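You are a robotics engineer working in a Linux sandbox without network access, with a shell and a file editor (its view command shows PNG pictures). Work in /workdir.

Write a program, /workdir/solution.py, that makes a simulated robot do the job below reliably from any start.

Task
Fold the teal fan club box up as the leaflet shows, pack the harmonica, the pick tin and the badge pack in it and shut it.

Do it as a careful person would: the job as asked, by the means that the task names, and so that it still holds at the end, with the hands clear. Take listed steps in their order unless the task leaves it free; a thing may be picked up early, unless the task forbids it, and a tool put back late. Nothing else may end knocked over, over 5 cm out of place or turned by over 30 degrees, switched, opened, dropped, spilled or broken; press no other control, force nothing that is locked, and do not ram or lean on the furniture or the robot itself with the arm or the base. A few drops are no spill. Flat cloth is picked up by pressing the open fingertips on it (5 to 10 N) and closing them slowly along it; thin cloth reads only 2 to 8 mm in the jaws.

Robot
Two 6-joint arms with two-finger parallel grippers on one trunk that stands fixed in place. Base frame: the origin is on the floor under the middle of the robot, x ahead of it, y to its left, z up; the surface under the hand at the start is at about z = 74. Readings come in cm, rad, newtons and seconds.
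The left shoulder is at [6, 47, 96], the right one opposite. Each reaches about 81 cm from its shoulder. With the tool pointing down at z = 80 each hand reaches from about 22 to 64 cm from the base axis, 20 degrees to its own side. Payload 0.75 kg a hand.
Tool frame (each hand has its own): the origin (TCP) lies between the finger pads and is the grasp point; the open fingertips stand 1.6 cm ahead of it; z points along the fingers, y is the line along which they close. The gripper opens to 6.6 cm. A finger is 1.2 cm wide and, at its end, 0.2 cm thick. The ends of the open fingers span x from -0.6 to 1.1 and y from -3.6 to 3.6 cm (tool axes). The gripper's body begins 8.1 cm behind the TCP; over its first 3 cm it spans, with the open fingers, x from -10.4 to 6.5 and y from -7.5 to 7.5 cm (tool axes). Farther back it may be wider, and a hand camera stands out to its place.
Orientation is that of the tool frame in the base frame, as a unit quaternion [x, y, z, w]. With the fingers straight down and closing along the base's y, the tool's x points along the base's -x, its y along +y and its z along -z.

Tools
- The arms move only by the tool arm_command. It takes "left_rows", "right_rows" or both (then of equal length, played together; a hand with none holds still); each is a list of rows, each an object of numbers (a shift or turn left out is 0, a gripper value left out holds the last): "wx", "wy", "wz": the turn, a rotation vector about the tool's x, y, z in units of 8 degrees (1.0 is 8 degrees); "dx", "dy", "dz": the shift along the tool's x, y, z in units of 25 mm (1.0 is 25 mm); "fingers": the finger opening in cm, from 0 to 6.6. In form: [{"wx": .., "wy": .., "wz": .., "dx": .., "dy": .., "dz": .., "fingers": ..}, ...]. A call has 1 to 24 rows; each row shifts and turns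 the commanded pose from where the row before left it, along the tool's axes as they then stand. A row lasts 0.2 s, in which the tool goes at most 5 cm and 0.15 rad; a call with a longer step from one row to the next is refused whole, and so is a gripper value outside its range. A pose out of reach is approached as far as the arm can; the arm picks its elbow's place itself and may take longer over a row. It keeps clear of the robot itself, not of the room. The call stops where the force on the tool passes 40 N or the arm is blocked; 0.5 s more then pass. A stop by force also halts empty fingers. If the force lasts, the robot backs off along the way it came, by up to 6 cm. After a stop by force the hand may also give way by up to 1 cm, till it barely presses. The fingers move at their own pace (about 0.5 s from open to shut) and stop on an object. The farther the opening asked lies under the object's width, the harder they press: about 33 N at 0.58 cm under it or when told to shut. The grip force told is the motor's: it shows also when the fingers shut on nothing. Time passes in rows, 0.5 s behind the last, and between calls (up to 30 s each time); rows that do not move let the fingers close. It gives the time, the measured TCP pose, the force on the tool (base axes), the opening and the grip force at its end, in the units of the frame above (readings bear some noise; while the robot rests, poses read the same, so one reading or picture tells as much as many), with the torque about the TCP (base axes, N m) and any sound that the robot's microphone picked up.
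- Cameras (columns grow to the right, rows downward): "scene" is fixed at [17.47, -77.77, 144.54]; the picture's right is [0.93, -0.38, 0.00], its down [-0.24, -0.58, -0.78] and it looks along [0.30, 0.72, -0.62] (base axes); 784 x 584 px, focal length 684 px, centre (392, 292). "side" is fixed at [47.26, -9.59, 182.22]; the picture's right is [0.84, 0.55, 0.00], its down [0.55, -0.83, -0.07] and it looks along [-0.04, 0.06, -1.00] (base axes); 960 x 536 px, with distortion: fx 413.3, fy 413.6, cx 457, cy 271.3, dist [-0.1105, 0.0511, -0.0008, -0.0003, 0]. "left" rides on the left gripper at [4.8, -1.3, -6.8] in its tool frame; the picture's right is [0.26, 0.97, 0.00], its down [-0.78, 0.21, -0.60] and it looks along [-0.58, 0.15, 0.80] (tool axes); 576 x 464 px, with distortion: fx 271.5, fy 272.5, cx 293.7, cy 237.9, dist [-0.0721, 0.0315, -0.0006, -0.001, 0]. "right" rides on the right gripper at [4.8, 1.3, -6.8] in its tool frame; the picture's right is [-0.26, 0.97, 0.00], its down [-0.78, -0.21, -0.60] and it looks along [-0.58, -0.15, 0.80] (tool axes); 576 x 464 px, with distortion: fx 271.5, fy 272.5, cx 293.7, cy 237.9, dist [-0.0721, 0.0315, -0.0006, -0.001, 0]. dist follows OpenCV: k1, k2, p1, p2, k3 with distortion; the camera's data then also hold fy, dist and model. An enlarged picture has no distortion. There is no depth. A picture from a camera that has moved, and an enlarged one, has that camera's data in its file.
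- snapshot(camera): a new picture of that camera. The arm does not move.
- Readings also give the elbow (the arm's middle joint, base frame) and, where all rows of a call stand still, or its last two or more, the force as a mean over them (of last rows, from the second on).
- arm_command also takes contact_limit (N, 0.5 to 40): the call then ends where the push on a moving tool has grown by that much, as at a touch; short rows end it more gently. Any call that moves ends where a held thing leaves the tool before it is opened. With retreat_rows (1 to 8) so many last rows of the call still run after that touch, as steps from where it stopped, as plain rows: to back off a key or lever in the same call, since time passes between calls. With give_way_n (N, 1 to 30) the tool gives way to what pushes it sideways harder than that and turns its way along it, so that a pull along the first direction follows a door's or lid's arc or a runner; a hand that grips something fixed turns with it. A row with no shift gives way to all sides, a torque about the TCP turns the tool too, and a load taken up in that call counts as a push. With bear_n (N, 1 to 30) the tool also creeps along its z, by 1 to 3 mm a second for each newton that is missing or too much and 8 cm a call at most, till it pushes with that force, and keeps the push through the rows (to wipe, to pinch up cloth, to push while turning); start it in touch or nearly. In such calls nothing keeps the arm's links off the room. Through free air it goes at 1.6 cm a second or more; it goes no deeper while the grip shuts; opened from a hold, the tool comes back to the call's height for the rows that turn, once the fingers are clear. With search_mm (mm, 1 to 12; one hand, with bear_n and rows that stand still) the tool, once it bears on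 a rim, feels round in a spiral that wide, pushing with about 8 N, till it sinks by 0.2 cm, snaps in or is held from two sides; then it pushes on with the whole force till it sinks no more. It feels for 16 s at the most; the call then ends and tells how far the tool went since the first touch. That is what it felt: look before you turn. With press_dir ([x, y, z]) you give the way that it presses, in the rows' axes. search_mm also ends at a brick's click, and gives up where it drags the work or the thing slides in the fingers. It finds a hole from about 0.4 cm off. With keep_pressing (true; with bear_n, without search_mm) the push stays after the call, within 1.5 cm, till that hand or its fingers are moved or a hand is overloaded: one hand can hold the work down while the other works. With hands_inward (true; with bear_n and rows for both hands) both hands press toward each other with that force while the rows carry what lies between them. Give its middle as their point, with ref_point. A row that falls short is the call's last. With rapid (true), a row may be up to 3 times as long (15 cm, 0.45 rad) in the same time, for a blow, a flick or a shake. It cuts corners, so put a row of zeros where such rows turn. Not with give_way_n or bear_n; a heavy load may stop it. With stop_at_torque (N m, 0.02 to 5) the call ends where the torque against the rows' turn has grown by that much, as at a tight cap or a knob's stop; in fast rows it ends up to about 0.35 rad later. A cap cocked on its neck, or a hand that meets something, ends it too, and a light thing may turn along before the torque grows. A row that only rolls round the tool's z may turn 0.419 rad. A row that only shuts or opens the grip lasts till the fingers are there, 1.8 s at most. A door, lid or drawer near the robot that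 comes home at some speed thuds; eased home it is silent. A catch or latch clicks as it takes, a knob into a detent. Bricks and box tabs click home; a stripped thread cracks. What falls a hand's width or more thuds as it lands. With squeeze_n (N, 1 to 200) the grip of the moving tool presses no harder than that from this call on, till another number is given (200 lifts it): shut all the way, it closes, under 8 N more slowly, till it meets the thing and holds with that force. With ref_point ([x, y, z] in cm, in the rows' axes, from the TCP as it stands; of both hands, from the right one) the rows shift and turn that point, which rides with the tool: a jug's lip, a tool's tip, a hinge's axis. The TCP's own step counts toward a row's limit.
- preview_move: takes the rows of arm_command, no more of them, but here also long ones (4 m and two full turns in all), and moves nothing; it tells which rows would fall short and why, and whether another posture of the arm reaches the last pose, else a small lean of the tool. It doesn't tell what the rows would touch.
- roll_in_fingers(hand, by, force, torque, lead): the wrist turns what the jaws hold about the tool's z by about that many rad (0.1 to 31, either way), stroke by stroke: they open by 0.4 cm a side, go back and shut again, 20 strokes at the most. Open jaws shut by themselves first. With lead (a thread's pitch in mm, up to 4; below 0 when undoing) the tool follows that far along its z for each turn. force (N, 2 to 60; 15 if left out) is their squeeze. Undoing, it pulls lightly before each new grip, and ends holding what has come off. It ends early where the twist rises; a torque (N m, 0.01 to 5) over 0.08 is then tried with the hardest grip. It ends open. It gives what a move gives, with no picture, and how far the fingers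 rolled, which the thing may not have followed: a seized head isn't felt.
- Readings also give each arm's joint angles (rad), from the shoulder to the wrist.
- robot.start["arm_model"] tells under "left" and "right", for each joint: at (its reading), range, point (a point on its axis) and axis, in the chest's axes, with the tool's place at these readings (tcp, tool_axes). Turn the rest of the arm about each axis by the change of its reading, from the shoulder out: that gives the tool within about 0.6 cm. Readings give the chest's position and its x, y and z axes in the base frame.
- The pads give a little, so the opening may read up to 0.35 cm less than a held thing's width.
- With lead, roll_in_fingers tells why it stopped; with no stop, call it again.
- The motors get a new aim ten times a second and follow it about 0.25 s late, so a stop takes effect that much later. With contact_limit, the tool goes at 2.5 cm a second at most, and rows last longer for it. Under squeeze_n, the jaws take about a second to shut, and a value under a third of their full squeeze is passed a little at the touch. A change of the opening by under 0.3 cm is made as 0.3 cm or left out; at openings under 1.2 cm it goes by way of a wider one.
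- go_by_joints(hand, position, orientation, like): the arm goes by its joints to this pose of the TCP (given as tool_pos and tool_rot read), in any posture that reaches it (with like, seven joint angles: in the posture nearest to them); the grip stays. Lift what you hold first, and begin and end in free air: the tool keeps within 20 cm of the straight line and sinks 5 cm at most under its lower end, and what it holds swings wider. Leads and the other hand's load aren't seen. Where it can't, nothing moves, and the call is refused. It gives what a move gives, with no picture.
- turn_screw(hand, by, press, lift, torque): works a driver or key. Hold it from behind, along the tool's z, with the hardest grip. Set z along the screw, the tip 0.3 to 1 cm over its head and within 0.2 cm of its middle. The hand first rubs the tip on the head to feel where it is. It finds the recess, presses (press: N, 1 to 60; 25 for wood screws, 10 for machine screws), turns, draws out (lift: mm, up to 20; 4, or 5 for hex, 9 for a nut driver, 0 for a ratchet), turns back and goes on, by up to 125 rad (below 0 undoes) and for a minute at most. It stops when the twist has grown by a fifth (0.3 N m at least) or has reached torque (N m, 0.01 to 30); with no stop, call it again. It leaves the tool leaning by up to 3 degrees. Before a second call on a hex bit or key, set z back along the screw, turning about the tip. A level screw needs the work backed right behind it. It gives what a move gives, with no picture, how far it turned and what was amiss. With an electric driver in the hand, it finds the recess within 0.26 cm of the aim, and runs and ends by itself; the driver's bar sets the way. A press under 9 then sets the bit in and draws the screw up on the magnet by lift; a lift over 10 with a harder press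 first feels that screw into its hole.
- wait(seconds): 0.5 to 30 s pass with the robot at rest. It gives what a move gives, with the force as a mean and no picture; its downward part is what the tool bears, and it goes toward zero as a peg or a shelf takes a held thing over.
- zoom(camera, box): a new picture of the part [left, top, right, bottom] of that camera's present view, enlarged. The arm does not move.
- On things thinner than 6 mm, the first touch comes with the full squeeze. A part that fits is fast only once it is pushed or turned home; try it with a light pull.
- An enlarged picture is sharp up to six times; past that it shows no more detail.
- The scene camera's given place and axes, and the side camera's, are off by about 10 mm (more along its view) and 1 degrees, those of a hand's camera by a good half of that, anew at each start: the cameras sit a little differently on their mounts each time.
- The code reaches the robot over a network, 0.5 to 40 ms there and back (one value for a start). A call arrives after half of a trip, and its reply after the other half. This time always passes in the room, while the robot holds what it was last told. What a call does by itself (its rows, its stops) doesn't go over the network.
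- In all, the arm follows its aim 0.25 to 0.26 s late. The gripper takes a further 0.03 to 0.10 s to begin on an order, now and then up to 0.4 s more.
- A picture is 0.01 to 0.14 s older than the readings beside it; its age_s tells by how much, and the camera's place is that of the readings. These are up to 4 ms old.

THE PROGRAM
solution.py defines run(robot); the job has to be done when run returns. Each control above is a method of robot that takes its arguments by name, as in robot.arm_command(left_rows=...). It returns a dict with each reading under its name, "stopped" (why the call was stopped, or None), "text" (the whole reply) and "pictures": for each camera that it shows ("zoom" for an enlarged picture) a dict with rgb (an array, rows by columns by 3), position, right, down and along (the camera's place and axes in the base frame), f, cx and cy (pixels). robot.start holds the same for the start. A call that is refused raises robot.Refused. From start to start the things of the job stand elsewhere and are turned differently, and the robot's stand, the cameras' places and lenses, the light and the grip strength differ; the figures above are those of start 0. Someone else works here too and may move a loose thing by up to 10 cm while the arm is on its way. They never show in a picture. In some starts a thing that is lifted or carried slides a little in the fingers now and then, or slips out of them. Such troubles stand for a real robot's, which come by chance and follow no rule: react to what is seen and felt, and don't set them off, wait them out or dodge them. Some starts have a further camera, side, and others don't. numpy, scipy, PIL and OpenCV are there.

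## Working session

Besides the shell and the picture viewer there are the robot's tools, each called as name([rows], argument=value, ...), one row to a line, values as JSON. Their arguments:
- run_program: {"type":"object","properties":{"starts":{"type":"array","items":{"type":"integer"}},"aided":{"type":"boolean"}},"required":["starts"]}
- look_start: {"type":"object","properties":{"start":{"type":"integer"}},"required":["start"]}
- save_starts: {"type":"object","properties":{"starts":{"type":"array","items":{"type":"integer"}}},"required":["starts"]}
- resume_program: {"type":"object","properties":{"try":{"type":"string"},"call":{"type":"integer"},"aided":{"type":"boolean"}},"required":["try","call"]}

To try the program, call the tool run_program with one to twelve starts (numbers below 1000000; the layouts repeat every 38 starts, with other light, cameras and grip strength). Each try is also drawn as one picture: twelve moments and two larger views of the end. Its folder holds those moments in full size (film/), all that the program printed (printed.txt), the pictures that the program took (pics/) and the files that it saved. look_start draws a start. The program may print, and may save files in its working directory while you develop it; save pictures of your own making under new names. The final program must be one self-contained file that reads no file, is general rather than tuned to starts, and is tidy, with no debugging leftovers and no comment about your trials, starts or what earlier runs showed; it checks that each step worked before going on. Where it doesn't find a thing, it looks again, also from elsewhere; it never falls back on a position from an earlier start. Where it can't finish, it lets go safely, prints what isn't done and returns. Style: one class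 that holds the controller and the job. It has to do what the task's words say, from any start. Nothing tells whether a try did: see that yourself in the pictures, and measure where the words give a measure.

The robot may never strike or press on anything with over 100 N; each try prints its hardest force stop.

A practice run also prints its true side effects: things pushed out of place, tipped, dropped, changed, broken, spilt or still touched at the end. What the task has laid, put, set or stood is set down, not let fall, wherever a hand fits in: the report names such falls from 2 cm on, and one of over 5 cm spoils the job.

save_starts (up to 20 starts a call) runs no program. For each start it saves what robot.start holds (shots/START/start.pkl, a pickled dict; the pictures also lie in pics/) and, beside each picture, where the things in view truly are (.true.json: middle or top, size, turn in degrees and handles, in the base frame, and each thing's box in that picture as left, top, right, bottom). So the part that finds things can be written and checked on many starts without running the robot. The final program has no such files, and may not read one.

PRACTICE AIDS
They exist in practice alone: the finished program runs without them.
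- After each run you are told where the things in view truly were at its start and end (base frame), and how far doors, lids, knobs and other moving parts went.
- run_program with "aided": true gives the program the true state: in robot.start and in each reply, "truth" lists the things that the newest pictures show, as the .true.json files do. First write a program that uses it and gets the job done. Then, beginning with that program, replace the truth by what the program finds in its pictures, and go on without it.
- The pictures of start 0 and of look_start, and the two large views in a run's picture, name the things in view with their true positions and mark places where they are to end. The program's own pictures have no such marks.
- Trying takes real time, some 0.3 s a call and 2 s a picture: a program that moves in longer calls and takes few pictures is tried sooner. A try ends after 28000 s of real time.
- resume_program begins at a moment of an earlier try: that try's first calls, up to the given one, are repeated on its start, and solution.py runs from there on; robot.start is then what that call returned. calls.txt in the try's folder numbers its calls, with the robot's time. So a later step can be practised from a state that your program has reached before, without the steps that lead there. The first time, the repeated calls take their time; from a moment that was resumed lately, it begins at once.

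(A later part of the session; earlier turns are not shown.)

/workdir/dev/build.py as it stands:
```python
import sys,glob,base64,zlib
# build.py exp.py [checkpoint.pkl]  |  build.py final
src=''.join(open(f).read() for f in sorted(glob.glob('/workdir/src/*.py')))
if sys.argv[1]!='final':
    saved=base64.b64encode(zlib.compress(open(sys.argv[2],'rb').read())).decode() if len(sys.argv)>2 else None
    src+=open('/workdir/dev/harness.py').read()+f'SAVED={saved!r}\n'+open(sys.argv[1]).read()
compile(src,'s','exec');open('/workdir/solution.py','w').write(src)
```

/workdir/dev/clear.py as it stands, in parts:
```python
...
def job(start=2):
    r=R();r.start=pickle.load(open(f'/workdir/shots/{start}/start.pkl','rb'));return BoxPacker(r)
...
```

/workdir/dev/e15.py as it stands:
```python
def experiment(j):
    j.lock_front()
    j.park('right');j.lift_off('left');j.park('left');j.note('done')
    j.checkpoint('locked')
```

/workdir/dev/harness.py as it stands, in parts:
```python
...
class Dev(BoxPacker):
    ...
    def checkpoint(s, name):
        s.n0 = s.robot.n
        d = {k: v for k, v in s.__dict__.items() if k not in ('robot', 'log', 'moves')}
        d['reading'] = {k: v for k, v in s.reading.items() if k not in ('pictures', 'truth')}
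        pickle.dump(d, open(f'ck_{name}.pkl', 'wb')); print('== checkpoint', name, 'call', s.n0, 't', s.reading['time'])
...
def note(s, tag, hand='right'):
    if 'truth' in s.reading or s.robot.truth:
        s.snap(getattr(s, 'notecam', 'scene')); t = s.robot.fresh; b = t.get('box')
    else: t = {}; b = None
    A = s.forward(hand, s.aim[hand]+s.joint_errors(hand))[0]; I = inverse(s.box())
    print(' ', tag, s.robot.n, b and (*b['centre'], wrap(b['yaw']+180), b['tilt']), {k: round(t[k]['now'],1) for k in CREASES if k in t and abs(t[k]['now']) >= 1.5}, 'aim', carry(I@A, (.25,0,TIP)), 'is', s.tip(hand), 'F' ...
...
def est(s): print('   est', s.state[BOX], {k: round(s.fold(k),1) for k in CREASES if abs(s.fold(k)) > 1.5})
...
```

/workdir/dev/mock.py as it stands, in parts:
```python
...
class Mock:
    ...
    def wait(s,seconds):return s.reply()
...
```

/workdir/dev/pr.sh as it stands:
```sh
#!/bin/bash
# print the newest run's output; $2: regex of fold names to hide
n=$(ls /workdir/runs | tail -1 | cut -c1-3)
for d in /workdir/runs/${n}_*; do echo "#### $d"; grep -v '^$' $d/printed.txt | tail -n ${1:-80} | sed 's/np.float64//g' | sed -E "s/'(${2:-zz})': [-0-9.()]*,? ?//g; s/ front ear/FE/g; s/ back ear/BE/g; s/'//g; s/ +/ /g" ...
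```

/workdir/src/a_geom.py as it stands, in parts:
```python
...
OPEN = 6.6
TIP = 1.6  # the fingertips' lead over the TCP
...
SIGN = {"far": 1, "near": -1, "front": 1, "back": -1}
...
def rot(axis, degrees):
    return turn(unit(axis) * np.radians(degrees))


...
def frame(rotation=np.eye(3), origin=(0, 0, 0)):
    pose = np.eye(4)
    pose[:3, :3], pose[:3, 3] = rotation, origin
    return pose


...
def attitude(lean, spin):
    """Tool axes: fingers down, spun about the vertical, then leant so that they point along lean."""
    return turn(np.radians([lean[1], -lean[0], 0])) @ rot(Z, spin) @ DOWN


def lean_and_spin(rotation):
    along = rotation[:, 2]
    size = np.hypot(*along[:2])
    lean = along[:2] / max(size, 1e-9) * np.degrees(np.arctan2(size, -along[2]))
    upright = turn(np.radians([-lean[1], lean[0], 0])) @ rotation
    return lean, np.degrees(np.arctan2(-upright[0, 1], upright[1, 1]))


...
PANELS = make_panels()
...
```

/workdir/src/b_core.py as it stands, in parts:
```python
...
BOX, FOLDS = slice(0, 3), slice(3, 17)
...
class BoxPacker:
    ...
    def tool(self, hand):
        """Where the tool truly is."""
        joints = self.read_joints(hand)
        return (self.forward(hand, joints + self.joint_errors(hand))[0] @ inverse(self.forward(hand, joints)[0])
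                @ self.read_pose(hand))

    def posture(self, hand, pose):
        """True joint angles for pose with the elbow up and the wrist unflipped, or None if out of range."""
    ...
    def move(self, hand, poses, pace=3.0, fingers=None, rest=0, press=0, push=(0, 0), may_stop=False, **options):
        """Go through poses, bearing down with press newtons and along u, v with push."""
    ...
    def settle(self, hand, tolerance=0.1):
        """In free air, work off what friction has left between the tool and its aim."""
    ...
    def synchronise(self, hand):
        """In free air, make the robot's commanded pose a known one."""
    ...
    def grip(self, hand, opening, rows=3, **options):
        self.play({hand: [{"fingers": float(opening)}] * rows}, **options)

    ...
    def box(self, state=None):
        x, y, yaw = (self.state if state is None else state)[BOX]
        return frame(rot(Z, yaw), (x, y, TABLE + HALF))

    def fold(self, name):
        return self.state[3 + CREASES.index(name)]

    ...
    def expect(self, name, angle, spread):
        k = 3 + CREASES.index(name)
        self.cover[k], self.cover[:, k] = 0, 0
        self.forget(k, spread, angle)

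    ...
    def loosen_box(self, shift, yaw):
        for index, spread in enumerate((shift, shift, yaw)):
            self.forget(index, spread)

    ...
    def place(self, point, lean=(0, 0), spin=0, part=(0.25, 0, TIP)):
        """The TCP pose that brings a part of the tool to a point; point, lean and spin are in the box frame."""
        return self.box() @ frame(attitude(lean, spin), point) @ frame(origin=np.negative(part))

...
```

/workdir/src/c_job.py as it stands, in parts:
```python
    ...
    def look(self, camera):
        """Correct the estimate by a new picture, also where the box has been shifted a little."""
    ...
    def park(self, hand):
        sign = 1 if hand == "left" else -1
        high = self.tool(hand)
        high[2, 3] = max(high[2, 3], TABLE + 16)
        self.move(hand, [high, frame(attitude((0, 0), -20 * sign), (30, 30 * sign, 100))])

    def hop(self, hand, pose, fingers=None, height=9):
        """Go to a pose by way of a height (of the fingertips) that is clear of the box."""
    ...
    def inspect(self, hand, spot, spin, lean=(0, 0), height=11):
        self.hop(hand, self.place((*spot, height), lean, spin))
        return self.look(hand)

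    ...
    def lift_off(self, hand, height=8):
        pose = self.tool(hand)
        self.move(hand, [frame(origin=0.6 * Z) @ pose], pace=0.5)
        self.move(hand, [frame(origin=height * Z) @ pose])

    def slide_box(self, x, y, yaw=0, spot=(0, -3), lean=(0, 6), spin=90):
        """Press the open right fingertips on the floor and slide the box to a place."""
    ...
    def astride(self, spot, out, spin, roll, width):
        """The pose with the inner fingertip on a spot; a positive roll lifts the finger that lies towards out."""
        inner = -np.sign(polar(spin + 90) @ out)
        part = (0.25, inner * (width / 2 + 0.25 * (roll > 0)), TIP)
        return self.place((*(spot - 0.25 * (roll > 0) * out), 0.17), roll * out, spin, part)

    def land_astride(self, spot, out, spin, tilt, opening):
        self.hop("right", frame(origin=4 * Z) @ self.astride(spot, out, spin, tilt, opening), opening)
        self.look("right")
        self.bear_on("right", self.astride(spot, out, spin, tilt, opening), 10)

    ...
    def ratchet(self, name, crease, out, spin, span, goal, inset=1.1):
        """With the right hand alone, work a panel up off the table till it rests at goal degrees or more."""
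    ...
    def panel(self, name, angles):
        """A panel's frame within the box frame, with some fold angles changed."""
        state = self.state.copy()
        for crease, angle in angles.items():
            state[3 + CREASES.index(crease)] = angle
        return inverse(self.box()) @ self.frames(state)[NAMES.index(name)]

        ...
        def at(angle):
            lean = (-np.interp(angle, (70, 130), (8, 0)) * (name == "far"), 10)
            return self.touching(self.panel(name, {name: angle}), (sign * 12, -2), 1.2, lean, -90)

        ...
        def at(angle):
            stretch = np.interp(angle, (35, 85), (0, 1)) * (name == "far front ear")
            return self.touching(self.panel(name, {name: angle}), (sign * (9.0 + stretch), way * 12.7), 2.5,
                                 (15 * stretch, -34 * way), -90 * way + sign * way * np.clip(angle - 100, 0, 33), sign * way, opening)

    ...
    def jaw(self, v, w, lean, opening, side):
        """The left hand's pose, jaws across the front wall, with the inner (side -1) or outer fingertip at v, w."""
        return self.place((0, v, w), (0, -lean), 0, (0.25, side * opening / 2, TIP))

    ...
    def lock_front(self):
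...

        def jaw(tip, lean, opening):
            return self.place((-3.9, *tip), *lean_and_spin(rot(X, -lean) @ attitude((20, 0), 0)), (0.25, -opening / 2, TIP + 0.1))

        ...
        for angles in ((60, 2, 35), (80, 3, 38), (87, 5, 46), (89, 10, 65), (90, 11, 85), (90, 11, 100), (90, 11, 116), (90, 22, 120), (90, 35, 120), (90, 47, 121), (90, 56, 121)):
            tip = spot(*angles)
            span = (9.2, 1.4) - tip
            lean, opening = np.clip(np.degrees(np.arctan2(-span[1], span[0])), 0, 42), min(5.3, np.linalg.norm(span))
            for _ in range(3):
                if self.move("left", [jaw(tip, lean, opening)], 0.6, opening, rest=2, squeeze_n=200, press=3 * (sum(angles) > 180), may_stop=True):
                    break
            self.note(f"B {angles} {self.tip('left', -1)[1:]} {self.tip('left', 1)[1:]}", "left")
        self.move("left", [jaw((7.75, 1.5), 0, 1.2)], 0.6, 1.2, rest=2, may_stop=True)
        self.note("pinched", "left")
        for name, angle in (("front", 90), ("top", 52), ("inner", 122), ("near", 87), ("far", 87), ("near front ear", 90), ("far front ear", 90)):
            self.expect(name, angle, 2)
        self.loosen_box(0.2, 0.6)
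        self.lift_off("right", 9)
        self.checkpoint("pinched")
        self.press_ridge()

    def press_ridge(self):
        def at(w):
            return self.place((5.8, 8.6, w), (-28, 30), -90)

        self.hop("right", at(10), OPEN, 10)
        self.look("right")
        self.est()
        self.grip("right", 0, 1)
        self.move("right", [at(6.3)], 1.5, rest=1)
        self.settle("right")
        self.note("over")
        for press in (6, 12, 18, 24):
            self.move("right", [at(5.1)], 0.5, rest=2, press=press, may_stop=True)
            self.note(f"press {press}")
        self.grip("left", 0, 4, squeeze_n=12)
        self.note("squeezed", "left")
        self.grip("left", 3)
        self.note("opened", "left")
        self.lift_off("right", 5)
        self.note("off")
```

```bash
cd /workdir; cat > /tmp/s.py <<'E'
import sys;sys.path.insert(0,'/workdir/dev')
from clear import *
np.set_printoptions(precision=2,suppress=True)
J=job();J.state[BOX]=35,-10,0
print(J.arms['left']['range'].T)
J.in_range=lambda *a:True
for side in(0,10,20):
  for lean,v,w in((42,15,8),(42,12,8),(30,8,8),(15,6,4),(0,8,1.4)):
    T=J.place((-3.9,v,w),*lean_and_spin(rot(X,-lean)@attitude((side,0),0)));print(side,lean,J.posture('left',T))
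E
python3 /tmp/s.py
```

```text
[[-3.05 -1.82  0.03 -3.05 -1.83 -3.05]
 [ 3.05  1.22  3.11  3.05  2.2   3.05]]
0 42 [ 0.83  0.43  2.    1.32  0.49 -0.32]
0 42 [ 0.88  0.48  1.91  1.26  0.47 -0.21]
0 30 [0.98 0.57 1.61 0.53 0.58 0.59]
0 15 [1.06 0.79 1.27 0.17 0.86 0.97]
0 0 [1.09 0.93 1.05 0.   1.16 1.09]
10 42 [ 0.91  0.38  2.1   1.73  0.28 -0.66]
10 42 [ 0.96  0.43  2.    1.6   0.24 -0.49]
10 30 [1.06 0.53 1.7  0.25 0.38 0.9 ]
10 15 [ 1.13  0.74  1.37 -0.07  0.72  1.2 ]
10 0 [ 1.16  0.88  1.17 -0.19  1.03  1.24]
20 42 [ 1.01  0.37  2.16 -0.26 -0.19  1.41]
20 42 [ 1.05  0.42  2.06 -0.12 -0.14  1.31]
20 30 [ 1.14  0.51  1.76 -0.42  0.28  1.6 ]
20 15 [ 1.2   0.72  1.44 -0.39  0.64  1.52]
20 0 [ 1.22  0.85  1.26 -0.41  0.95  1.44]
```

```bash
cd /workdir; python3 - <<'E'
s=open('src/c_job.py').read()
s=s.replace("attitude((20, 0), 0)), (0.25","attitude((np.interp(lean, (0, 36), (20, 0)), 0), 0)), (0.25")
open('src/c_job.py','w').write(s)
E
python3 dev/build.py dev/e15.py runs/050_start2/ck_front.pkl;  python3 dev/mock.py 2 | cut -c1-150 | tail -29
```

```text
MOCK call 440 after  hands/stand/table/card/items [99.    6.7   4.68  3.55  1.2 ]
MOCK call 446 after B (87, 5, 46) [6.19 8.28] [10.13  4.74] hands/stand/table/card/items [99.    6.79  4.68  0.53  4.47]
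MOCK call 447 after B (89, 10, 65) [5.02 6.79] [8.96 3.25] hands/stand/table/card/items [99.    6.78  4.68  0.14  3.15]
MOCK call 448 after B (90, 11, 85) [4.73 5.31] [8.71 1.82] hands/stand/table/card/items [99.    6.65  4.68  0.15  3.37]
MOCK call 450 after B (90, 11, 116) [5.43 3.33] [9.29 1.31] hands/stand/table/card/items [99.    5.39  4.68  0.12  4.71]
MOCK call 451 after B (90, 22, 120) [5.99 2.54] [9.29 1.31] hands/stand/table/card/items [99.    4.79  4.68  0.51  5.35]
MOCK call 452 after B (90, 35, 120) [6.58 1.98] [9.28 1.3 ] hands/stand/table/card/items [5.54 4.23 4.68 1.03 5.88]
== checkpoint pinched call 456 t 33.900000000000006
MOCK call 457 after pinched hands/stand/table/card/items [ 0.14  3.47  6.54  2.69 22.1 ]
MOCK call 463 after over hands/stand/table/card/items [ 2.08  3.47  6.27  2.19 22.1 ]
MOCK call 469 after opened hands/stand/table/card/items [ 2.15  3.47  6.54  2.52 22.1 ]
MOCK call 471 after off hands/stand/table/card/items [ 1.99  3.47  6.54  2.69 22.1 ]
== checkpoint locked call 474 t 58.00000000000001
ok 474 58
```

```bash
cd /workdir; python3 - <<'E'
s=open('src/c_job.py').read()
s=s.replace("def jaw(tip, lean, opening):\n            return self.place((-3.9","def jaw(tip, lean, opening, aside=0):\n            return self.place((-3.9")
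s=s.replace("attitude((np.interp(lean, (0, 36), (20, 0)), 0), 0)), (0.25, -opening / 2, TIP + 0.1))","attitude((aside, 0), 0)), (0.25, -opening / 2, TIP))")
s=s.replace("""[jaw((7.75, 1.5), 0, 1.2)], 0.6, 1.2, rest=2, may_stop=True)
""","""[jaw((7.75, 1.5), 0, 1.2)], 0.6, 1.2, rest=2, may_stop=True)
        self.move("left", [jaw((7.75, 1.5), 0, 1.2, 20)], 0.6, 1.2, rest=2, may_stop=True)
""")
s=s.replace("""self.hop("right", at(10), OPEN, 10)
        self.look("right")
        self.est()
        self.grip("right", 0, 1)
""","""self.move("right", [self.place((6, 0, 8), (-28, 30), -90)], fingers=OPEN, rest=1)
        self.look("right")
        self.est()
        self.grip("right", 0, 1)
        self.move("right", [at(7)], 1.5, rest=1)
""")
s=s.replace("""self.lift_off("right", 5)
        self.note("off")""","""self.move("right", [at(7), self.place((6, 0, 8), (-28, 30), -90)], 1.5)
        self.note("off")""")
open('src/c_job.py','w').write(s)
E
python3 dev/build.py dev/e15.py runs/050_start2/ck_front.pkl;  python3 dev/mock.py 2 | cut -c1-150 | tail -29
```

```text
MOCK call 440 after  hands/stand/table/card/items [99.    6.69  4.68  3.55  1.12]
MOCK call 446 after B (87, 5, 46) [6.12 8.21] [10.07  4.67] hands/stand/table/card/items [99.    6.79  4.68  0.44  4.39]
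MOCK call 447 after B (89, 10, 65) [4.95 6.71] [8.9  3.17] hands/stand/table/card/items [99.    6.78  4.68  0.07  3.08]
MOCK call 449 after B (90, 11, 100) [4.88 4.21] [9.23 1.23] hands/stand/table/card/items [99.    6.78  4.68  0.24  4.01]
MOCK call 450 after B (90, 11, 116) [5.38 3.24] [9.24 1.22] hands/stand/table/card/items [99.    6.79  4.68  0.11  4.91]
MOCK call 451 after B (90, 22, 120) [5.95 2.44] [9.25 1.2 ] hands/stand/table/card/items [99.    6.8   4.68  0.26  5.81]
MOCK call 452 after B (90, 35, 120) [6.56 1.87] [9.26 1.2 ] hands/stand/table/card/items [5.18 6.81 4.68 0.8  6.63]
== checkpoint pinched call 457 t 36.400000000000006
MOCK call 465 after pinched hands/stand/table/card/items [ 2.29  3.65  6.89  2.97 22.1 ]
MOCK call 466 after over hands/stand/table/card/items [ 1.88  3.65  6.31  2.23 22.1 ]
MOCK call 472 after opened hands/stand/table/card/items [ 2.22  3.65  6.89  2.97 22.1 ]
== checkpoint locked call 476 t 63.0
ok 476 63
```

```bash
cd /workdir; python3 - <<'E'
s=open('src/c_job.py').read()
s=s.replace("return self.place((-3.9, *tip), *lean_and","return self.place((-3.9 * (aside > 0), *tip), *lean_and")
open('src/c_job.py','w').write(s)
E
python3 dev/build.py dev/e15.py runs/050_start2/ck_front.pkl;  python3 dev/mock.py 2 | cut -c1-150 | tail -29
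```

```text
MOCK call 440 after  hands/stand/table/card/items [99.    9.9   4.68  3.55  1.09]
MOCK call 446 after B (87, 5, 46) [6.12 8.2 ] [10.07  4.66] hands/stand/table/card/items [99.    9.9   4.68  0.12  4.38]
MOCK call 449 after B (90, 11, 100) [4.88 4.21] [9.23 1.22] hands/stand/table/card/items [99.    9.9   4.68  0.27  4.  ]
MOCK call 450 after B (90, 11, 116) [5.38 3.23] [9.24 1.21] hands/stand/table/card/items [99.    9.9   4.68  0.1   4.9 ]
MOCK call 451 after B (90, 22, 120) [5.95 2.43] [9.25 1.2 ] hands/stand/table/card/items [99.    9.9   4.68  0.25  5.8 ]
MOCK call 452 after B (90, 35, 120) [6.56 1.87] [9.26 1.19] hands/stand/table/card/items [5.16 9.9  4.68 0.8  6.62]
== checkpoint pinched call 457 t 36.400000000000006
MOCK call 466 after over hands/stand/table/card/items [ 1.89  3.65  6.31  2.23 22.1 ]
MOCK call 472 after opened hands/stand/table/card/items [ 2.23  3.65  6.87  2.96 22.1 ]
== checkpoint locked call 476 t 63.0
ok 476 63
```

resume_program(try="050_start2", call=431, aided=true)

```text
start 2: the program ran to its end; ended at 702 s after 72 calls; force stops 0; side effects: none; picture: runs/054_start2/film.png
truly, at the start (base frame, cm): teal fan club box middle [39.8, -9.8, 74.1], turned 174.0 degrees; harmonica middle [49.1, 19.6, 75.8], turned 95.0 degrees; teal fan club box inside top [39.8, -9.9, 74.3], turned 174.0 degrees; pick tin middle [41.1, 18.8, 75.8], turned 95.0 degrees; badge pack middle [31.6, 18.0, 75.9], turned 95.0 degrees; teal fan club box right side middle [29.2, -8.7, 74.1], turned to -0.0 degrees (shut 90.0, open 0.0); teal fan club box right front ear middle [30.3, 2.5, 74.1], turned to -0.0 degrees (shut 90.0, open 0.0); teal fan club box right back ear middle [28.1, -19.8, 74.1], turned to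 0.0 degrees (shut 90.0, open 0.0); picking board middle [39.6, 18.7, 74.4], turned 95.0 degrees; teal fan club box front wall middle [40.9, 1.3, 74.1], turned to -0.0 degrees (shut 90.0, open 0.0); teal fan club box back wall middle [38.7, -20.9, 74.1], turned to -0.0 degrees (shut 90.0, open 0.0); teal fan club box wall top middle [41.2, 4.2, 74.1], turned to -0.0 degrees (shut 90.0, open 0.0); teal fan club box inner wall middle [41.5, 7.0, 74.1], turned to 0.0 degrees (shut 90.0, open 0.0); teal fan club box left side middle [50.4, -10.8, 74.1], turned to -0.0 degrees (shut 90.0, open 0.0); teal fan club box right lid wing middle [28.0, -30.9, 74.1], turned to 0.0 degrees (shut 90.0, open 0.0); teal fan club box left front ear middle [51.5, 0.4, 74.1], turned to -0.0 degrees (shut 90.0, open 0.0)
truly, at the end (base frame, cm): teal fan club box middle [32.8, 12.4, 76.9], turned 173.0 degrees; harmonica middle [49.1, 19.6, 75.8], turned 95.0 degrees; teal fan club box inside top [32.8, 12.2, 77.0], turned 173.0 degrees; pick tin middle [41.1, 18.8, 75.8], turned 95.0 degrees; badge pack middle [31.6, 18.0, 75.9], turned 95.0 degrees; teal fan club box wall top middle [34.3, 23.6, 82.5], turned to 37.9 degrees (shut 90.0, open 0.0); teal fan club box inner wall middle [34.0, 21.1, 83.3], turned to 72.3 degrees (shut 90.0, open 0.0); teal fan club box right front ear middle [28.3, 21.3, 80.9], turned to 81.1 degrees (shut 90.0, open 0.0); teal fan club box front wall middle [34.0, 22.3, 80.0], turned to 50.2 degrees (shut 90.0, open 0.0); teal fan club box left front ear middle [39.5, 19.9, 80.7], turned to 83.2 degrees (shut 90.0, open 0.0); teal fan club box right side middle [24.4, 13.1, 79.6], turned to 82.3 degrees (shut 90.0, open 0.0); teal fan club box lid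 flap middle [29.1, -19.3, 74.4], turned to 1.2 degrees (shut 90.0, open 0.0); picking board middle [39.6, 18.7, 74.4], turned 95.0 degrees; teal fan club box left side middle [41.4, 11.1, 79.1], turned to 80.0 degrees (shut 90.0, open 0.0); teal fan club box lid middle [30.3, -9.2, 74.9], turned to 2.4 degrees (shut 90.0, open 0.0); teal fan club box right back ear middle [26.1, 4.0, 78.8], turned to 78.6 degrees (shut 90.0, open 0.0)
truly, parts that move: teal fan club box right side turns from 90 (shut) to 0 (open) degrees: -0 at the start, -0 to 88.3 on the way, 82.3 at the end; teal fan club box right front ear turns from 90 (shut) to 0 (open) degrees: -0 at the start, -0 to 92.5 on the way, 81.1 at the end; teal fan club box right back ear turns from 90 (shut) to 0 (open) degrees: 0 at the start, 0 to 79.4 on the way, 78.6 at the end; teal fan club box front wall turns from 90 (shut) to 0 (open) degrees: -0 at the start, -0 to 90.9 on the way, 50.2 at the end; teal fan club box back wall turns from 90 (shut) to 0 (open) degrees: -0 at the start, -2.1 to 1.6 on the way, 1.6 at the end; teal fan club box wall top turns from 90 (shut) to 0 (open) degrees: -0 at the start, -0 to 70.1 on the way, 37.9 at the end; teal fan club box inner wall turns from 90 (shut) to 0 (open) degrees: 0 at the start, 0 to 123.6 on the way, 72.3 at the end; teal fan club box left side turns from 90 (shut) to 0 (open) degrees: -0 at the start, -0 to 88.3 on the way, 80 at the end
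```

```bash
cd /workdir; dev/pr.sh 60 'near back ear|far back ear'
```

```text
#### /workdir/runs/054_start2
 est [35.09 -9.43 0.63] {front: (46.0), top: (2.2), inner: (31.0), near: (82.8), nearFE: (79.5), far: (79.5), farFE: (82.5), }
 B (60, 2, 35) [11.36 8.59] [15.26 5.07] 444 (34.4, -10.0, 74.1, 1.0, 0) {front: 57.3, inner: 33.6, near: 81.2, nearFE: 82.1, far: 79.7, farFE: 83.0, } aim [ 0. 13.12 7.01] is [-0.14 13.31 6.83] F [-3. 4. 1.] w 5.25 0.0
 B (80, 3, 38) [7.94 8.74] [11.86 5.25] 446 (34.4, -10.0, 74.1, 1.0, 0) {front: 77.0, top: 2.7, inner: 38.3, near: 79.9, nearFE: 86.6, far: 78.8, farFE: 86.3, } aim [0. 9.71 7.21] is [-0.17 9.9 7. ] F [-4. 6. 2.] w 5.25 
 B (87, 5, 46) [6.26 8.26] [10.16 4.75] 448 (34.4, -10.0, 74.1, 1.0, 0) {front: 85.2, top: 4.5, inner: 44.9, near: 79.8, nearFE: 88.5, far: 78.6, farFE: 88.4, } aim [0. 8.08 6.59] is [-0.16 8.21 6.5 ] F [-4. 6. 4.] w 5.2
 B (89, 10, 65) [4.92 7.09] [8.85 3.55] 450 (34.4, -10.0, 74.1, 1.0, 0) {front: 89.5, top: 8.5, inner: 60.6, near: 79.8, nearFE: 89.6, far: 78.6, farFE: 89.8, } aim [0. 6.92 5.09] is [-0.13 6.89 5.32] F [-4. 5. 5.] w 5.2
 B (90, 11, 85) [4.65 5.51] [8.62 1.97] 452 (34.4, -10.0, 74.1, 1.0, 0) {front: 89.1, top: 11.8, inner: 84.7, near: 79.8, nearFE: 89.4, far: 79.0, farFE: 90.7, } aim [-0. 6.65 3.64] is [-0.15 6.63 3.74] F [-2. 4. 6.] w 5
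 B (90, 11, 100) [4.52 4.96] [8.86 1.86] 454 (34.4, -10.0, 74.1, 1.0, 0) {front: 90.9, top: 10.2, inner: 93.4, near: 80.2, nearFE: 92.4, far: 80.1, farFE: 92.2, } aim [-0. 7.03 2.9 ] is [-0.09 6.69 3.41] F [-4. 6. 10.] w
 B (90, 11, 116) [4.8 4.21] [8.68 2.07] 456 (34.5, -10.0, 74.1, 1.0, 0) {front: 90.6, top: 12.5, inner: 104.2, near: 81.7, nearFE: 91.1, far: 81.7, farFE: 91.1, } aim [-0. 7.27 2.42] is [-0.06 6.74 3.14] F [-4. 5. 11.] w
 STOPPED call 457 stopped in row 5 (left hand): the held thing left the tool; the commanded pose is now the measured one
 STOPPED call 459 stopped in row 4 (left hand): the held thing left the tool; the commanded pose is now the measured one
 B (90, 22, 120) [5.27 3.29] [8.61 1.97] 462 (34.5, -9.9, 74.1, 1.0, 0) {front: 89.6, top: 16.7, inner: 116.4, near: 84.0, nearFE: 89.6, far: 84.0, farFE: 89.6, } aim [-0. 7.55 2.02] is [0.04 6.94 2.63] F [-1. -2. 10.] w
 B (90, 35, 120) [5.74 2.73] [8.49 1.98] 464 (34.5, -9.9, 74.1, 1.0, 0) {front: 89.6, top: 27.5, inner: 117.4, near: 85.4, nearFE: 89.5, far: 85.4, farFE: 89.5, } aim [-0. 7.85 1.74] is [-0.01 7.12 2.35] F [-2. 2. 9.] w 
 STOPPED call 465 stopped in row 5 (left hand): the held thing left the tool; the commanded pose is now the measured one
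 B (90, 47, 121) [6.69 1.91] [8.71 1.59] 468 (34.6, -9.8, 74.1, 1.0, 0) {front: 90.4, top: 39.7, inner: 123.6, near: 87.1, nearFE: 89.8, far: 87.2, farFE: 89.8, } aim [-0. 8.21 1.54] is [-0.16 7.7 1.75] F [ 0. -4. 4.] w 
 B (90, 56, 121) [7.05 1.6 ] [8.57 1.47] 470 (34.6, -9.8, 74.1, 1.0, 0) {front: 90.5, top: 47.1, inner: 123.2, near: 87.3, nearFE: 89.9, far: 87.4, farFE: 89.9, } aim [-0. 8.48 1.45] is [-0.2 7.81 1.53] F [-3. 2. 4.] w 1
 STOPPED call 471 stopped in row 4 (left hand): the held thing left the tool; the commanded pose is now the measured one
 pinched 474 (34.5, -9.7, 74.1, 1.0, 0) {front: 90.6, top: 53.5, inner: 122.3, near: 87.6, nearFE: 89.9, far: 87.8, farFE: 89.9, } aim [-3.9 8.35 1.5 ] is [-3.49 8.1 1.78] F [ 7. -14. -3.] w 1.26 3.1
== checkpoint pinched call 476 t 670.9
 est [35.07 -9.36 1.3 ] {front: (89.9), top: (52.1), inner: (122.0), near: (88.2), nearFE: (90.0), far: (87.3), farFE: (90.0), }
 over 484 (34.2, -9.3, 74.1, 1.0, 0) {front: 90.4, top: 53.3, inner: 120.2, near: 87.7, nearFE: 89.9, far: 87.8, farFE: 89.9, } aim [5.8 8.6 6.3] is [5.78 8.64 6.29] F [ 4. 3. -3.] w 0.0 5.7
 press 6 486 (34.3, -9.3, 74.5, 1.0, 2) {front: 90.3, top: 54.3, inner: 119.8, back: -1.6, near: 87.7, nearFE: 89.8, far: 87.8, farFE: 89.8, } aim [5.8 8.6 5.1] is [5.84 8.74 5.63] F [-4. -5. 14.] w 0.0 5.9
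 press 12 488 (34.3, -9.2, 74.6, 2.0, 3) {front: 90.2, top: 57.4, inner: 117.4, back: -1.6, near: 87.8, nearFE: 89.7, far: 87.8, farFE: 89.7, } aim [5.8 8.6 5.1] is [5.87 8.82 5.61] F [-9. -7. 21.] w 0.0 5.3
 press 18 490 (34.3, -9.2, 74.5, 2.0, 3) {front: 89.6, top: 69.9, inner: 106.3, back: -2.1, near: 88.3, nearFE: 89.6, far: 88.3, farFE: 89.6, } aim [5.8 8.6 5.1] is [5.84 8.76 5.48] F [ 2. 0. 26.] w 0.0 5.6
 press 24 492 (34.3, -9.2, 74.5, 2.0, 2) {front: 89.6, top: 70.0, inner: 106.2, back: -2.1, near: 88.3, nearFE: 89.6, far: 88.3, farFE: 89.6, } aim [5.8 8.6 5.1] is [5.85 8.75 5.47] F [-1. -1. 33.] w 0.0 5.8
 squeezed 494 (34.3, -9.2, 74.4, 2.0, 2) {front: 89.6, top: 70.0, inner: 106.4, back: -2.1, near: 88.3, nearFE: 89.6, far: 88.3, farFE: 89.6, } aim [-3.79 8.33 1.5 ] is [-3.65 8.5 1.7 ] F [ 1. -1. 0.] w 1.11 12.4
 opened 496 (34.3, -9.2, 74.4, 2.0, 2) {front: 89.6, top: 70.1, inner: 106.4, back: -2.0, near: 88.3, nearFE: 89.6, far: 88.3, farFE: 89.6, } aim [-3.79 8.33 1.5 ] is [-3.88 8.41 1.72] F [ 0. -0. -1.] w 3.03 0.1
 off 498 (34.3, -8.4, 74.1, 1.0, 0) {front: 88.0, top: 54.0, inner: 98.4, near: 87.5, nearFE: 89.4, far: 87.5, farFE: 89.4, } aim [ 6. -0. 8.] is [ 6.04 -0.38 7.85] F [ 9. 5. -3.] w 0.0 6.0
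 NOTE call 502 heard: thud
 done 503 (32.8, 12.4, 76.9, -7.0, 7) {front: 50.2, top: 37.9, inner: 72.3, lid: 2.4, near: 82.3, nearFE: 81.1, far: 80.0, farFE: 83.2} aim [ -5.77 -20.6 24.25] is [ -6.1 -20.74 24.38] F [3. 2. 0.] w 0.0 5.9
== checkpoint locked call 503 t 701.9
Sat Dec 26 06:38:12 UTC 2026
```

```bash
cd /workdir; cat > dev/e18.py <<'E'
def experiment(j):
    def at(w):
        return j.place((5.8, 8.5, w), (-28, 30), -90)
    j.move("right", [j.place((6, 0, 8), (-28, 30), -90)], fingers=OPEN, rest=1)
    j.look("right")
    j.grip("right", 0, 1)
    j.move("right", [at(7)], 1.5, rest=1)
    j.move("right", [at(6.3)], 1.5, rest=1)
    j.settle("right")
    j.grip("left", 0, 4, squeeze_n=6)
    j.note("squeezed", "left")
    for press in (6, 12, 18):
        j.move("right", [at(5.1)], 0.5, rest=2, press=press, push=(0,-3), may_stop=True)
        j.note(f"press {press}")
    for sq in (15,30):
        j.grip("left", 0, 4, squeeze_n=sq)
        j.note("squeezed", "left")
    for press in (24,30):
        j.move("right", [at(5.1)], 0.5, rest=2, press=press, push=(0,-3), may_stop=True)
        j.note(f"press {press}")
    j.grip("left", 5)
    j.note("opened", "left")
    j.move("right", [at(7), j.place((6, 0, 8), (-28, 30), -90)], 1.5)
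    j.note("off")
    j.checkpoint('pressed')
E
python3 dev/build.py dev/e18.py runs/054_start2/ck_pinched.pkl;  python3 dev/mock.py 2 | cut -c1-150 | tail -29
```

```text
MOCK call 487 after squeezed hands/stand/table/card/items [ 2.16  2.99  6.36  2.31 22.1 ]
== checkpoint pressed call 495 t 21.60000000000001
ok 495 22
```

resume_program(try="054_start2", call=476, aided=true)

```text
start 2: the program ran to its end; ended at 697 s after 29 calls; force stops 1, the hardest at 40 N; side effects: none; picture: runs/055_start2/film.png
truly, at the start (base frame, cm): teal fan club box middle [39.8, -9.8, 74.1], turned 174.0 degrees; harmonica middle [49.1, 19.6, 75.8], turned 95.0 degrees; teal fan club box inside top [39.8, -9.9, 74.3], turned 174.0 degrees; pick tin middle [41.1, 18.8, 75.8], turned 95.0 degrees; badge pack middle [31.6, 18.0, 75.9], turned 95.0 degrees; teal fan club box right side middle [29.2, -8.7, 74.1], turned to -0.0 degrees (shut 90.0, open 0.0); teal fan club box right front ear middle [30.3, 2.5, 74.1], turned to -0.0 degrees (shut 90.0, open 0.0); teal fan club box right back ear middle [28.1, -19.8, 74.1], turned to 0.0 degrees (shut 90.0, open 0.0); picking board middle [39.6, 18.7, 74.4], turned 95.0 degrees; teal fan club box front wall middle [40.9, 1.3, 74.1], turned to -0.0 degrees (shut 90.0, open 0.0); teal fan club box back wall middle [38.7, -20.9, 74.1], turned to -0.0 degrees (shut 90.0, open 0.0); teal fan club box wall top middle [41.2, 4.2, 74.1], turned to -0.0 degrees (shut 90.0, open 0.0); teal fan club box inner wall middle [41.5, 7.0, 74.1], turned to 0.0 degrees (shut 90.0, open 0.0); teal fan club box left side middle [50.4, -10.8, 74.1], turned to -0.0 degrees (shut 90.0, open 0.0); teal fan club box right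 lid wing middle [28.0, -30.9, 74.1], turned to 0.0 degrees (shut 90.0, open 0.0); teal fan club box left front ear middle [51.5, 0.4, 74.1], turned to -0.0 degrees (shut 90.0, open 0.0)
truly, at the end (base frame, cm): teal fan club box middle [34.3, -9.2, 74.2], turned -178.0 degrees; harmonica middle [49.1, 19.6, 75.8], turned 95.0 degrees; teal fan club box inside top [34.3, -9.4, 74.3], turned -178.0 degrees; pick tin middle [41.1, 18.8, 75.8], turned 95.0 degrees; badge pack middle [31.6, 18.0, 75.9], turned 95.0 degrees; teal fan club box right front ear middle [28.8, -1.0, 76.7], turned to 89.6 degrees (shut 90.0, open 0.0); teal fan club box inner wall middle [34.1, -1.2, 76.8], turned to 99.2 degrees (shut 90.0, open 0.0); teal fan club box front wall middle [34.1, -0.5, 76.7], turned to 89.5 degrees (shut 90.0, open 0.0); teal fan club box wall top middle [34.1, -0.9, 79.2], turned to 79.8 degrees (shut 90.0, open 0.0); teal fan club box left side middle [42.5, -9.0, 76.7], turned to 88.8 degrees (shut 90.0, open 0.0); teal fan club box right side middle [26.1, -9.4, 76.7], turned to 88.8 degrees (shut 90.0, open 0.0); teal fan club box left back ear middle [40.0, -17.9, 76.7], turned to 79.4 degrees (shut 90.0, open 0.0); teal fan club box back wall middle [34.7, -20.4, 74.2], turned to -0.2 degrees (shut 90.0, open 0.0); teal fan club box right back ear middle [29.1, -18.2, 76.7], turned to 78.6 degrees (shut 90.0, open 0.0); picking board middle [39.6, 18.7, 74.4], turned 95.0 degrees; teal fan club box left lid wing middle [44.6, -31.1, 74.2], turned to 0.3 degrees (shut 90.0, open 0.0)
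truly, parts that move: teal fan club box right side turns from 90 (shut) to 0 (open) degrees: -0 at the start, -0 to 88.8 on the way, 88.8 at the end; teal fan club box right front ear turns from 90 (shut) to 0 (open) degrees: -0 at the start, -0 to 92.5 on the way, 89.6 at the end; teal fan club box right back ear turns from 90 (shut) to 0 (open) degrees: 0 at the start, 0 to 79.4 on the way, 78.6 at the end; teal fan club box front wall turns from 90 (shut) to 0 (open) degrees: -0 at the start, -0 to 90.9 on the way, 89.5 at the end; teal fan club box back wall turns from 90 (shut) to 0 (open) degrees: -0 at the start, -1.6 to 0.3 on the way, -0.2 at the end; teal fan club box wall top turns from 90 (shut) to 0 (open) degrees: -0 at the start, -0 to 80.5 on the way, 79.8 at the end; teal fan club box inner wall turns from 90 (shut) to 0 (open) degrees: 0 at the start, 0 to 123.6 on the way, 99.2 at the end; teal fan club box left side turns from 90 (shut) to 0 (open) degrees: -0 at the start, -0 to 88.8 on the way, 88.8 at the end
```

```bash
cd /workdir; dev/pr.sh 60 'near back ear|far back ear'
```

```text
#### /workdir/runs/055_start2
 squeezed 487 (34.2, -9.3, 74.1, 1.0, 0) {front: 90.5, top: 54.6, inner: 121.0, near: 87.7, nearFE: 89.9, far: 87.8, } aim [-3.78 8.31 1.5 ] is [-3.75 8.33 1.7 ] F [ 2. -6. -0.] w 1.11 4.4
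 press 6 489 (34.2, -9.3, 74.4, 1.0, 2) {front: 90.5, top: 58.2, inner: 119.6, back: -1.6, near: 87.9, nearFE: 90.0, far: 87.9, } aim [5.8 8.5 5.1] is [5.83 8.04 5.28] F [-1. -1. 16.] w 0.0 5.2
 press 12 491 (34.3, -9.3, 74.4, 2.0, 2) {front: 90.5, top: 61.3, inner: 118.3, back: -1.6, near: 88.0, nearFE: 90.0, far: 88.0, } aim [5.8 8.5 5.1] is [5.86 8.02 5.26] F [-2. -2. 22.] w 0.0 5.8
 NOTE call 492 heard: click, click
 press 18 493 (34.2, -9.3, 74.3, 1.0, 1) {front: 89.6, top: 80.5, inner: 99.9, near: 88.8, nearFE: 89.6, far: 88.8, } aim [5.8 8.5 5.1] is [5.87 7.92 5.08] F [-4. -4. 27.] w 0.0 5.3
 squeezed 495 (34.2, -9.3, 74.3, 1.0, 1) {front: 89.6, top: 80.5, inner: 99.9, near: 88.8, nearFE: 89.6, far: 88.8, } aim [-3.78 8.31 1.5 ] is [-3.71 8.49 1.72] F [ 1. -0. 0.] w 0.89 14.6
 squeezed 497 (34.2, -9.3, 74.3, 1.0, 1) {front: 89.6, top: 80.5, inner: 99.9, near: 88.8, nearFE: 89.6, far: 88.8, } aim [-3.78 8.31 1.5 ] is [-3.69 8.49 1.71] F [ 2. -6. -0.] w 0.85 27.4
 press 24 499 (34.3, -9.3, 74.3, 1.0, 1) {front: 89.6, top: 80.5, inner: 99.9, near: 88.8, nearFE: 89.6, far: 88.8, } aim [5.8 8.5 5.1] is [5.88 7.91 5.08] F [-11. -8. 34.] w 0.0 6.0
 STOPPED call 500 stopped in row 3 (right hand): the force on the tool passed its limit at 40 N (the readings are from after the stop); the commanded pose is now the measured one
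 press 30 501 (34.3, -9.3, 74.3, 2.0, 1) {front: 89.6, top: 80.5, inner: 99.9, near: 88.8, nearFE: 89.6, far: 88.8, } aim [5.83 7.91 5.05] is [5.87 7.93 5.09] F [4. 1. 3.] w 0.0 0.1
 opened 503 (34.3, -9.2, 74.3, 2.0, 1) {front: 89.5, top: 79.8, inner: 99.2, near: 88.8, nearFE: 89.6, far: 88.8, } aim [-3.73 8.47 1.66] is [-3.68 8.44 1.72] F [ 1. -4. 0.] w 5.0 0.1
 off 505 (34.3, -9.2, 74.2, 2.0, 0) {front: 89.5, top: 79.8, inner: 99.2, near: 88.8, nearFE: 89.6, far: 88.8, } aim [ 6. -0. 8.] is [ 5.9 -0.19 7.84] F [10. 5. -2.] w 0.0 0.0
== checkpoint pressed call 505 t 697.2
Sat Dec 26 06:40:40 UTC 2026
```

```bash
cd /workdir; cat >> src/c_job.py <<'E'

    def on_panel(self, name, angles, point, spin, askew=0):
        """The pose in which the jaws lie along a panel, the fingertips at a point of the flat blank."""
        upright = rot(Z, askew) @ rot(PANELS[name][2], -90) @ attitude((0, 0), spin)
        return self.box() @ self.panel(name, angles) @ frame(upright, (*point, 0)) @ frame(origin=(-0.25, 0, -TIP))

    def bend(self, name, point, spin, goal, dwell):
        """Pinch a standing panel, tilt it to goal degrees and hold it there, so that it springs back less far."""
        def at(angle):
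            return self.on_panel(name, {name: angle}, point, spin)

        first = self.fold(name)
        above = at(first) @ frame(origin=-4 * Z)
        self.hop("right", above, 4)
        self.look("right")
        first = self.fold(name)
        self.move("right", [at(first)], 1.5, rest=1)
        self.settle("right")
        self.grip("right", 0, 6, squeeze_n=15)
        self.note("pinched")
        self.move("right", [at(angle) for angle in np.linspace(first, goal, 8)[1:]], 1.0, rest=2, press=4, may_stop=True)
        self.note("tilted")
        self.reading = self.robot.wait(seconds=dwell)
        self.move("right", [at(angle) for angle in np.linspace(goal, 92, 5)[1:]], 1.2, press=2, may_stop=True)
        self.note("back")
        self.grip("right", 4)
        self.lift_off("right", 7)
        self.note("bent")
        self.loosen_box(0.6, 2)
        self.expect(name, 81, 4)
E
cat > dev/e19.py <<'E'
def experiment(j):
    for name, angle in (("front", 89.5), ("top", 80), ("inner", 99.5), ("near", 88.8), ("far", 88.8), ("near front ear", 89.6), ("far front ear", 89.6)):
        j.expect(name, angle, 0.5)
    j.park('right')
    j.move('left',[j.tool('left')@frame(origin=-8*Z)],1.5)
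    j.park('left')
    j.synchronise('left');j.synchronise('right');j.loosen_box(.5,1.5)
    j.slide_box(39,-10,spin=-90,spot=(0,-3),lean=(0,12))
    j.note('slid');j.checkpoint('lidflat')
    j.ratchet('flap',np.array([0,-29.8]),np.array([0,-1.]),0,4.15,55)
    j.checkpoint('flap')
    for n in('far','near'):
        out=np.array([SIGN[n],0.])
        j.ratchet(n+' wing',7.82*out+(0,-21.5),out,90,4.05,55)
        j.checkpoint(n+'wing')
        j.bend(n+' wing',(SIGN[n]*10.2,-21.5),90,143,8)
    j.checkpoint('wings')
E
python3 dev/build.py dev/e19.py runs/055_start2/ck_pressed.pkl;  python3 dev/mock.py 2 | cut -c1-150 | tail -29
```

```text
== checkpoint lidflat call 523 t 24.599999999999998
== checkpoint flap call 545 t 52.30000000000001
== checkpoint farwing call 571 t 83.60000000000002
MOCK call 578 after pinched hands/stand/table/card/items [99.    6.98  1.05  0.92 21.54]
MOCK call 601 after rolled hands/stand/table/card/items [99.    1.19  7.03  4.71 21.54]
== checkpoint nearwing call 607 t 129.50000000000003
MOCK call 616 after pinched hands/stand/table/card/items [99.    6.11  1.31  0.13 21.54]
MOCK call 618 after tilted hands/stand/table/card/items [99.    6.6   2.55  0.33 21.54]
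== checkpoint wings call 621 t 147.30000000000004
ok 621 147
```

```bash
cd /workdir; python3 - <<'E'
s=open('src/c_job.py').read()
i=s.index("    def bend(self")
s=s[:i]+'''    def crimp(self, name, crease, out, spin, inset):
        """With one fingertip pinning the card, bend a standing panel right over with the other, and hold it there."""
        spot = crease - inset * out
        self.land_astride(spot, out, spin, 0, OPEN)
        self.move("right", [self.astride(spot, out, spin, 25, OPEN)], 1.0, press=14, may_stop=True)
        self.note("leant")
        for opening in (5.5, 4.4, 3.5, 2.8, 2.3, 1.9):
            self.move("right", [self.astride(spot, out, spin, 25, opening)], 0.3, opening, 1, press=18, may_stop=True, squeeze_n=22)
            self.note("crimp")
        self.reading = self.robot.wait(seconds=8)
        self.note("held")
        for opening in (3.5, 5, OPEN):
            self.move("right", [self.astride(spot, out, spin, 25 * (OPEN - opening) / 3.1, opening)], 0.8, opening, press=10, may_stop=True)
        self.lift_off("right", 7)
        self.note("crimped")
        self.loosen_box(0.8, 2)
        self.expect(name, 81, 6)
        self.inspect("right", crease - 4 * out, spin)
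        self.est()
'''
open('src/c_job.py','w').write(s)
s=open('dev/e19.py').read()
s=s.replace("j.bend(n+' wing',(SIGN[n]*10.2,-21.5),90,143,8)","j.crimp(n+' wing',7.82*out+(0,-21.5),out,90,3.1)")
open('dev/e19.py','w').write(s)
E
python3 dev/build.py dev/e19.py runs/055_start2/ck_pressed.pkl;  python3 dev/mock.py 2 | cut -c1-150 | tail -29
```

```text
== checkpoint lidflat call 523 t 24.599999999999998
== checkpoint flap call 545 t 52.30000000000001
== checkpoint farwing call 571 t 83.60000000000002
MOCK call 610 after rolled hands/stand/table/card/items [99.    1.2   6.91  4.54 21.54]
== checkpoint nearwing call 616 t 132.30000000000004
== checkpoint wings call 637 t 152.90000000000003
ok 637 153
```

resume_program(try="055_start2", call=505, aided=true)

```text
start 2: the program ran to its end; ended at 896 s after 145 calls; force stops 1, the hardest at 40 N; side effects: none; picture: runs/056_start2/film.png
truly, at the start (base frame, cm): teal fan club box middle [39.8, -9.8, 74.1], turned 174.0 degrees; harmonica middle [49.1, 19.6, 75.8], turned 95.0 degrees; teal fan club box inside top [39.8, -9.9, 74.3], turned 174.0 degrees; pick tin middle [41.1, 18.8, 75.8], turned 95.0 degrees; badge pack middle [31.6, 18.0, 75.9], turned 95.0 degrees; teal fan club box right side middle [29.2, -8.7, 74.1], turned to -0.0 degrees (shut 90.0, open 0.0); teal fan club box right front ear middle [30.3, 2.5, 74.1], turned to -0.0 degrees (shut 90.0, open 0.0); teal fan club box right back ear middle [28.1, -19.8, 74.1], turned to 0.0 degrees (shut 90.0, open 0.0); picking board middle [39.6, 18.7, 74.4], turned 95.0 degrees; teal fan club box front wall middle [40.9, 1.3, 74.1], turned to -0.0 degrees (shut 90.0, open 0.0); teal fan club box back wall middle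 [38.7, -20.9, 74.1], turned to -0.0 degrees (shut 90.0, open 0.0); teal fan club box wall top middle [41.2, 4.2, 74.1], turned to -0.0 degrees (shut 90.0, open 0.0); teal fan club box inner wall middle [41.5, 7.0, 74.1], turned to 0.0 degrees (shut 90.0, open 0.0); teal fan club box left side middle [50.4, -10.8, 74.1], turned to -0.0 degrees (shut 90.0, open 0.0); teal fan club box right lid wing middle [28.0, -30.9, 74.1], turned to 0.0 degrees (shut 90.0, open 0.0); teal fan club box left front ear middle [51.5, 0.4, 74.1], turned to -0.0 degrees (shut 90.0, open 0.0)
truly, at the end (base frame, cm): teal fan club box middle [37.2, -11.7, 74.2], turned 173.0 degrees; harmonica middle [49.1, 19.6, 75.8], turned 95.0 degrees; teal fan club box inside top [37.2, -11.9, 74.3], turned 173.0 degrees; pick tin middle [41.1, 18.8, 75.8], turned 95.0 degrees; badge pack middle [31.6, 18.0, 75.9], turned 95.0 degrees; teal fan club box right lid wing middle [24.9, -32.5, 74.2], turned to 0.8 degrees (shut 90.0, open 0.0); teal fan club box lid middle [34.5, -33.4, 74.1], turned to 0.1 degrees (shut 90.0, open 0.0); teal fan club box right back ear middle [30.7, -19.8, 76.7], turned to 78.5 degrees (shut 90.0, open 0.0); teal fan club box lid flap middle [33.4, -42.4, 76.0], turned to 62.5 degrees (shut 90.0, open 0.0); teal fan club box back wall middle [35.8, -22.8, 74.2], turned to -0.1 degrees (shut 90.0, open 0.0); teal fan club box left lid wing middle [42.8, -34.8, 75.9], turned to 67.9 degrees (shut 90.0, open 0.0); teal fan club box left back ear middle [41.5, -21.2, 76.7], turned to 79.3 degrees (shut 90.0, open 0.0); teal fan club box right side middle [29.1, -10.7, 76.7], turned to 88.7 degrees (shut 90.0, open 0.0); teal fan club box left side middle [45.4, -12.8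, 76.7], turned to 88.7 degrees (shut 90.0, open 0.0); picking board middle [39.6, 18.7, 74.4], turned 95.0 degrees; teal fan club box right front ear middle [33.1, -2.8, 76.7], turned to 89.6 degrees (shut 90.0, open 0.0)
truly, parts that move: teal fan club box right side turns from 90 (shut) to 0 (open) degrees: -0 at the start, -0 to 88.8 on the way, 88.7 at the end; teal fan club box right front ear turns from 90 (shut) to 0 (open) degrees: -0 at the start, -0 to 90 on the way, 89.6 at the end; teal fan club box right back ear turns from 90 (shut) to 0 (open) degrees: 0 at the start, 0 to 78.6 on the way, 78.5 at the end; teal fan club box front wall turns from 90 (shut) to 0 (open) degrees: -0 at the start, -0 to 90.5 on the way, 89.5 at the end; teal fan club box back wall turns from 90 (shut) to 0 (open) degrees: -0 at the start, -1.6 to 0.2 on the way, -0.1 at the end; teal fan club box wall top turns from 90 (shut) to 0 (open) degrees: -0 at the start, -0 to 80.5 on the way, 79.6 at the end; teal fan club box inner wall turns from 90 (shut) to 0 (open) degrees: 0 at the start, 0 to 121 on the way, 99.5 at the end; teal fan club box left side turns from 90 (shut) to 0 (open) degrees: -0 at the start, -0 to 88.8 on the way, 88.7 at the end
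```

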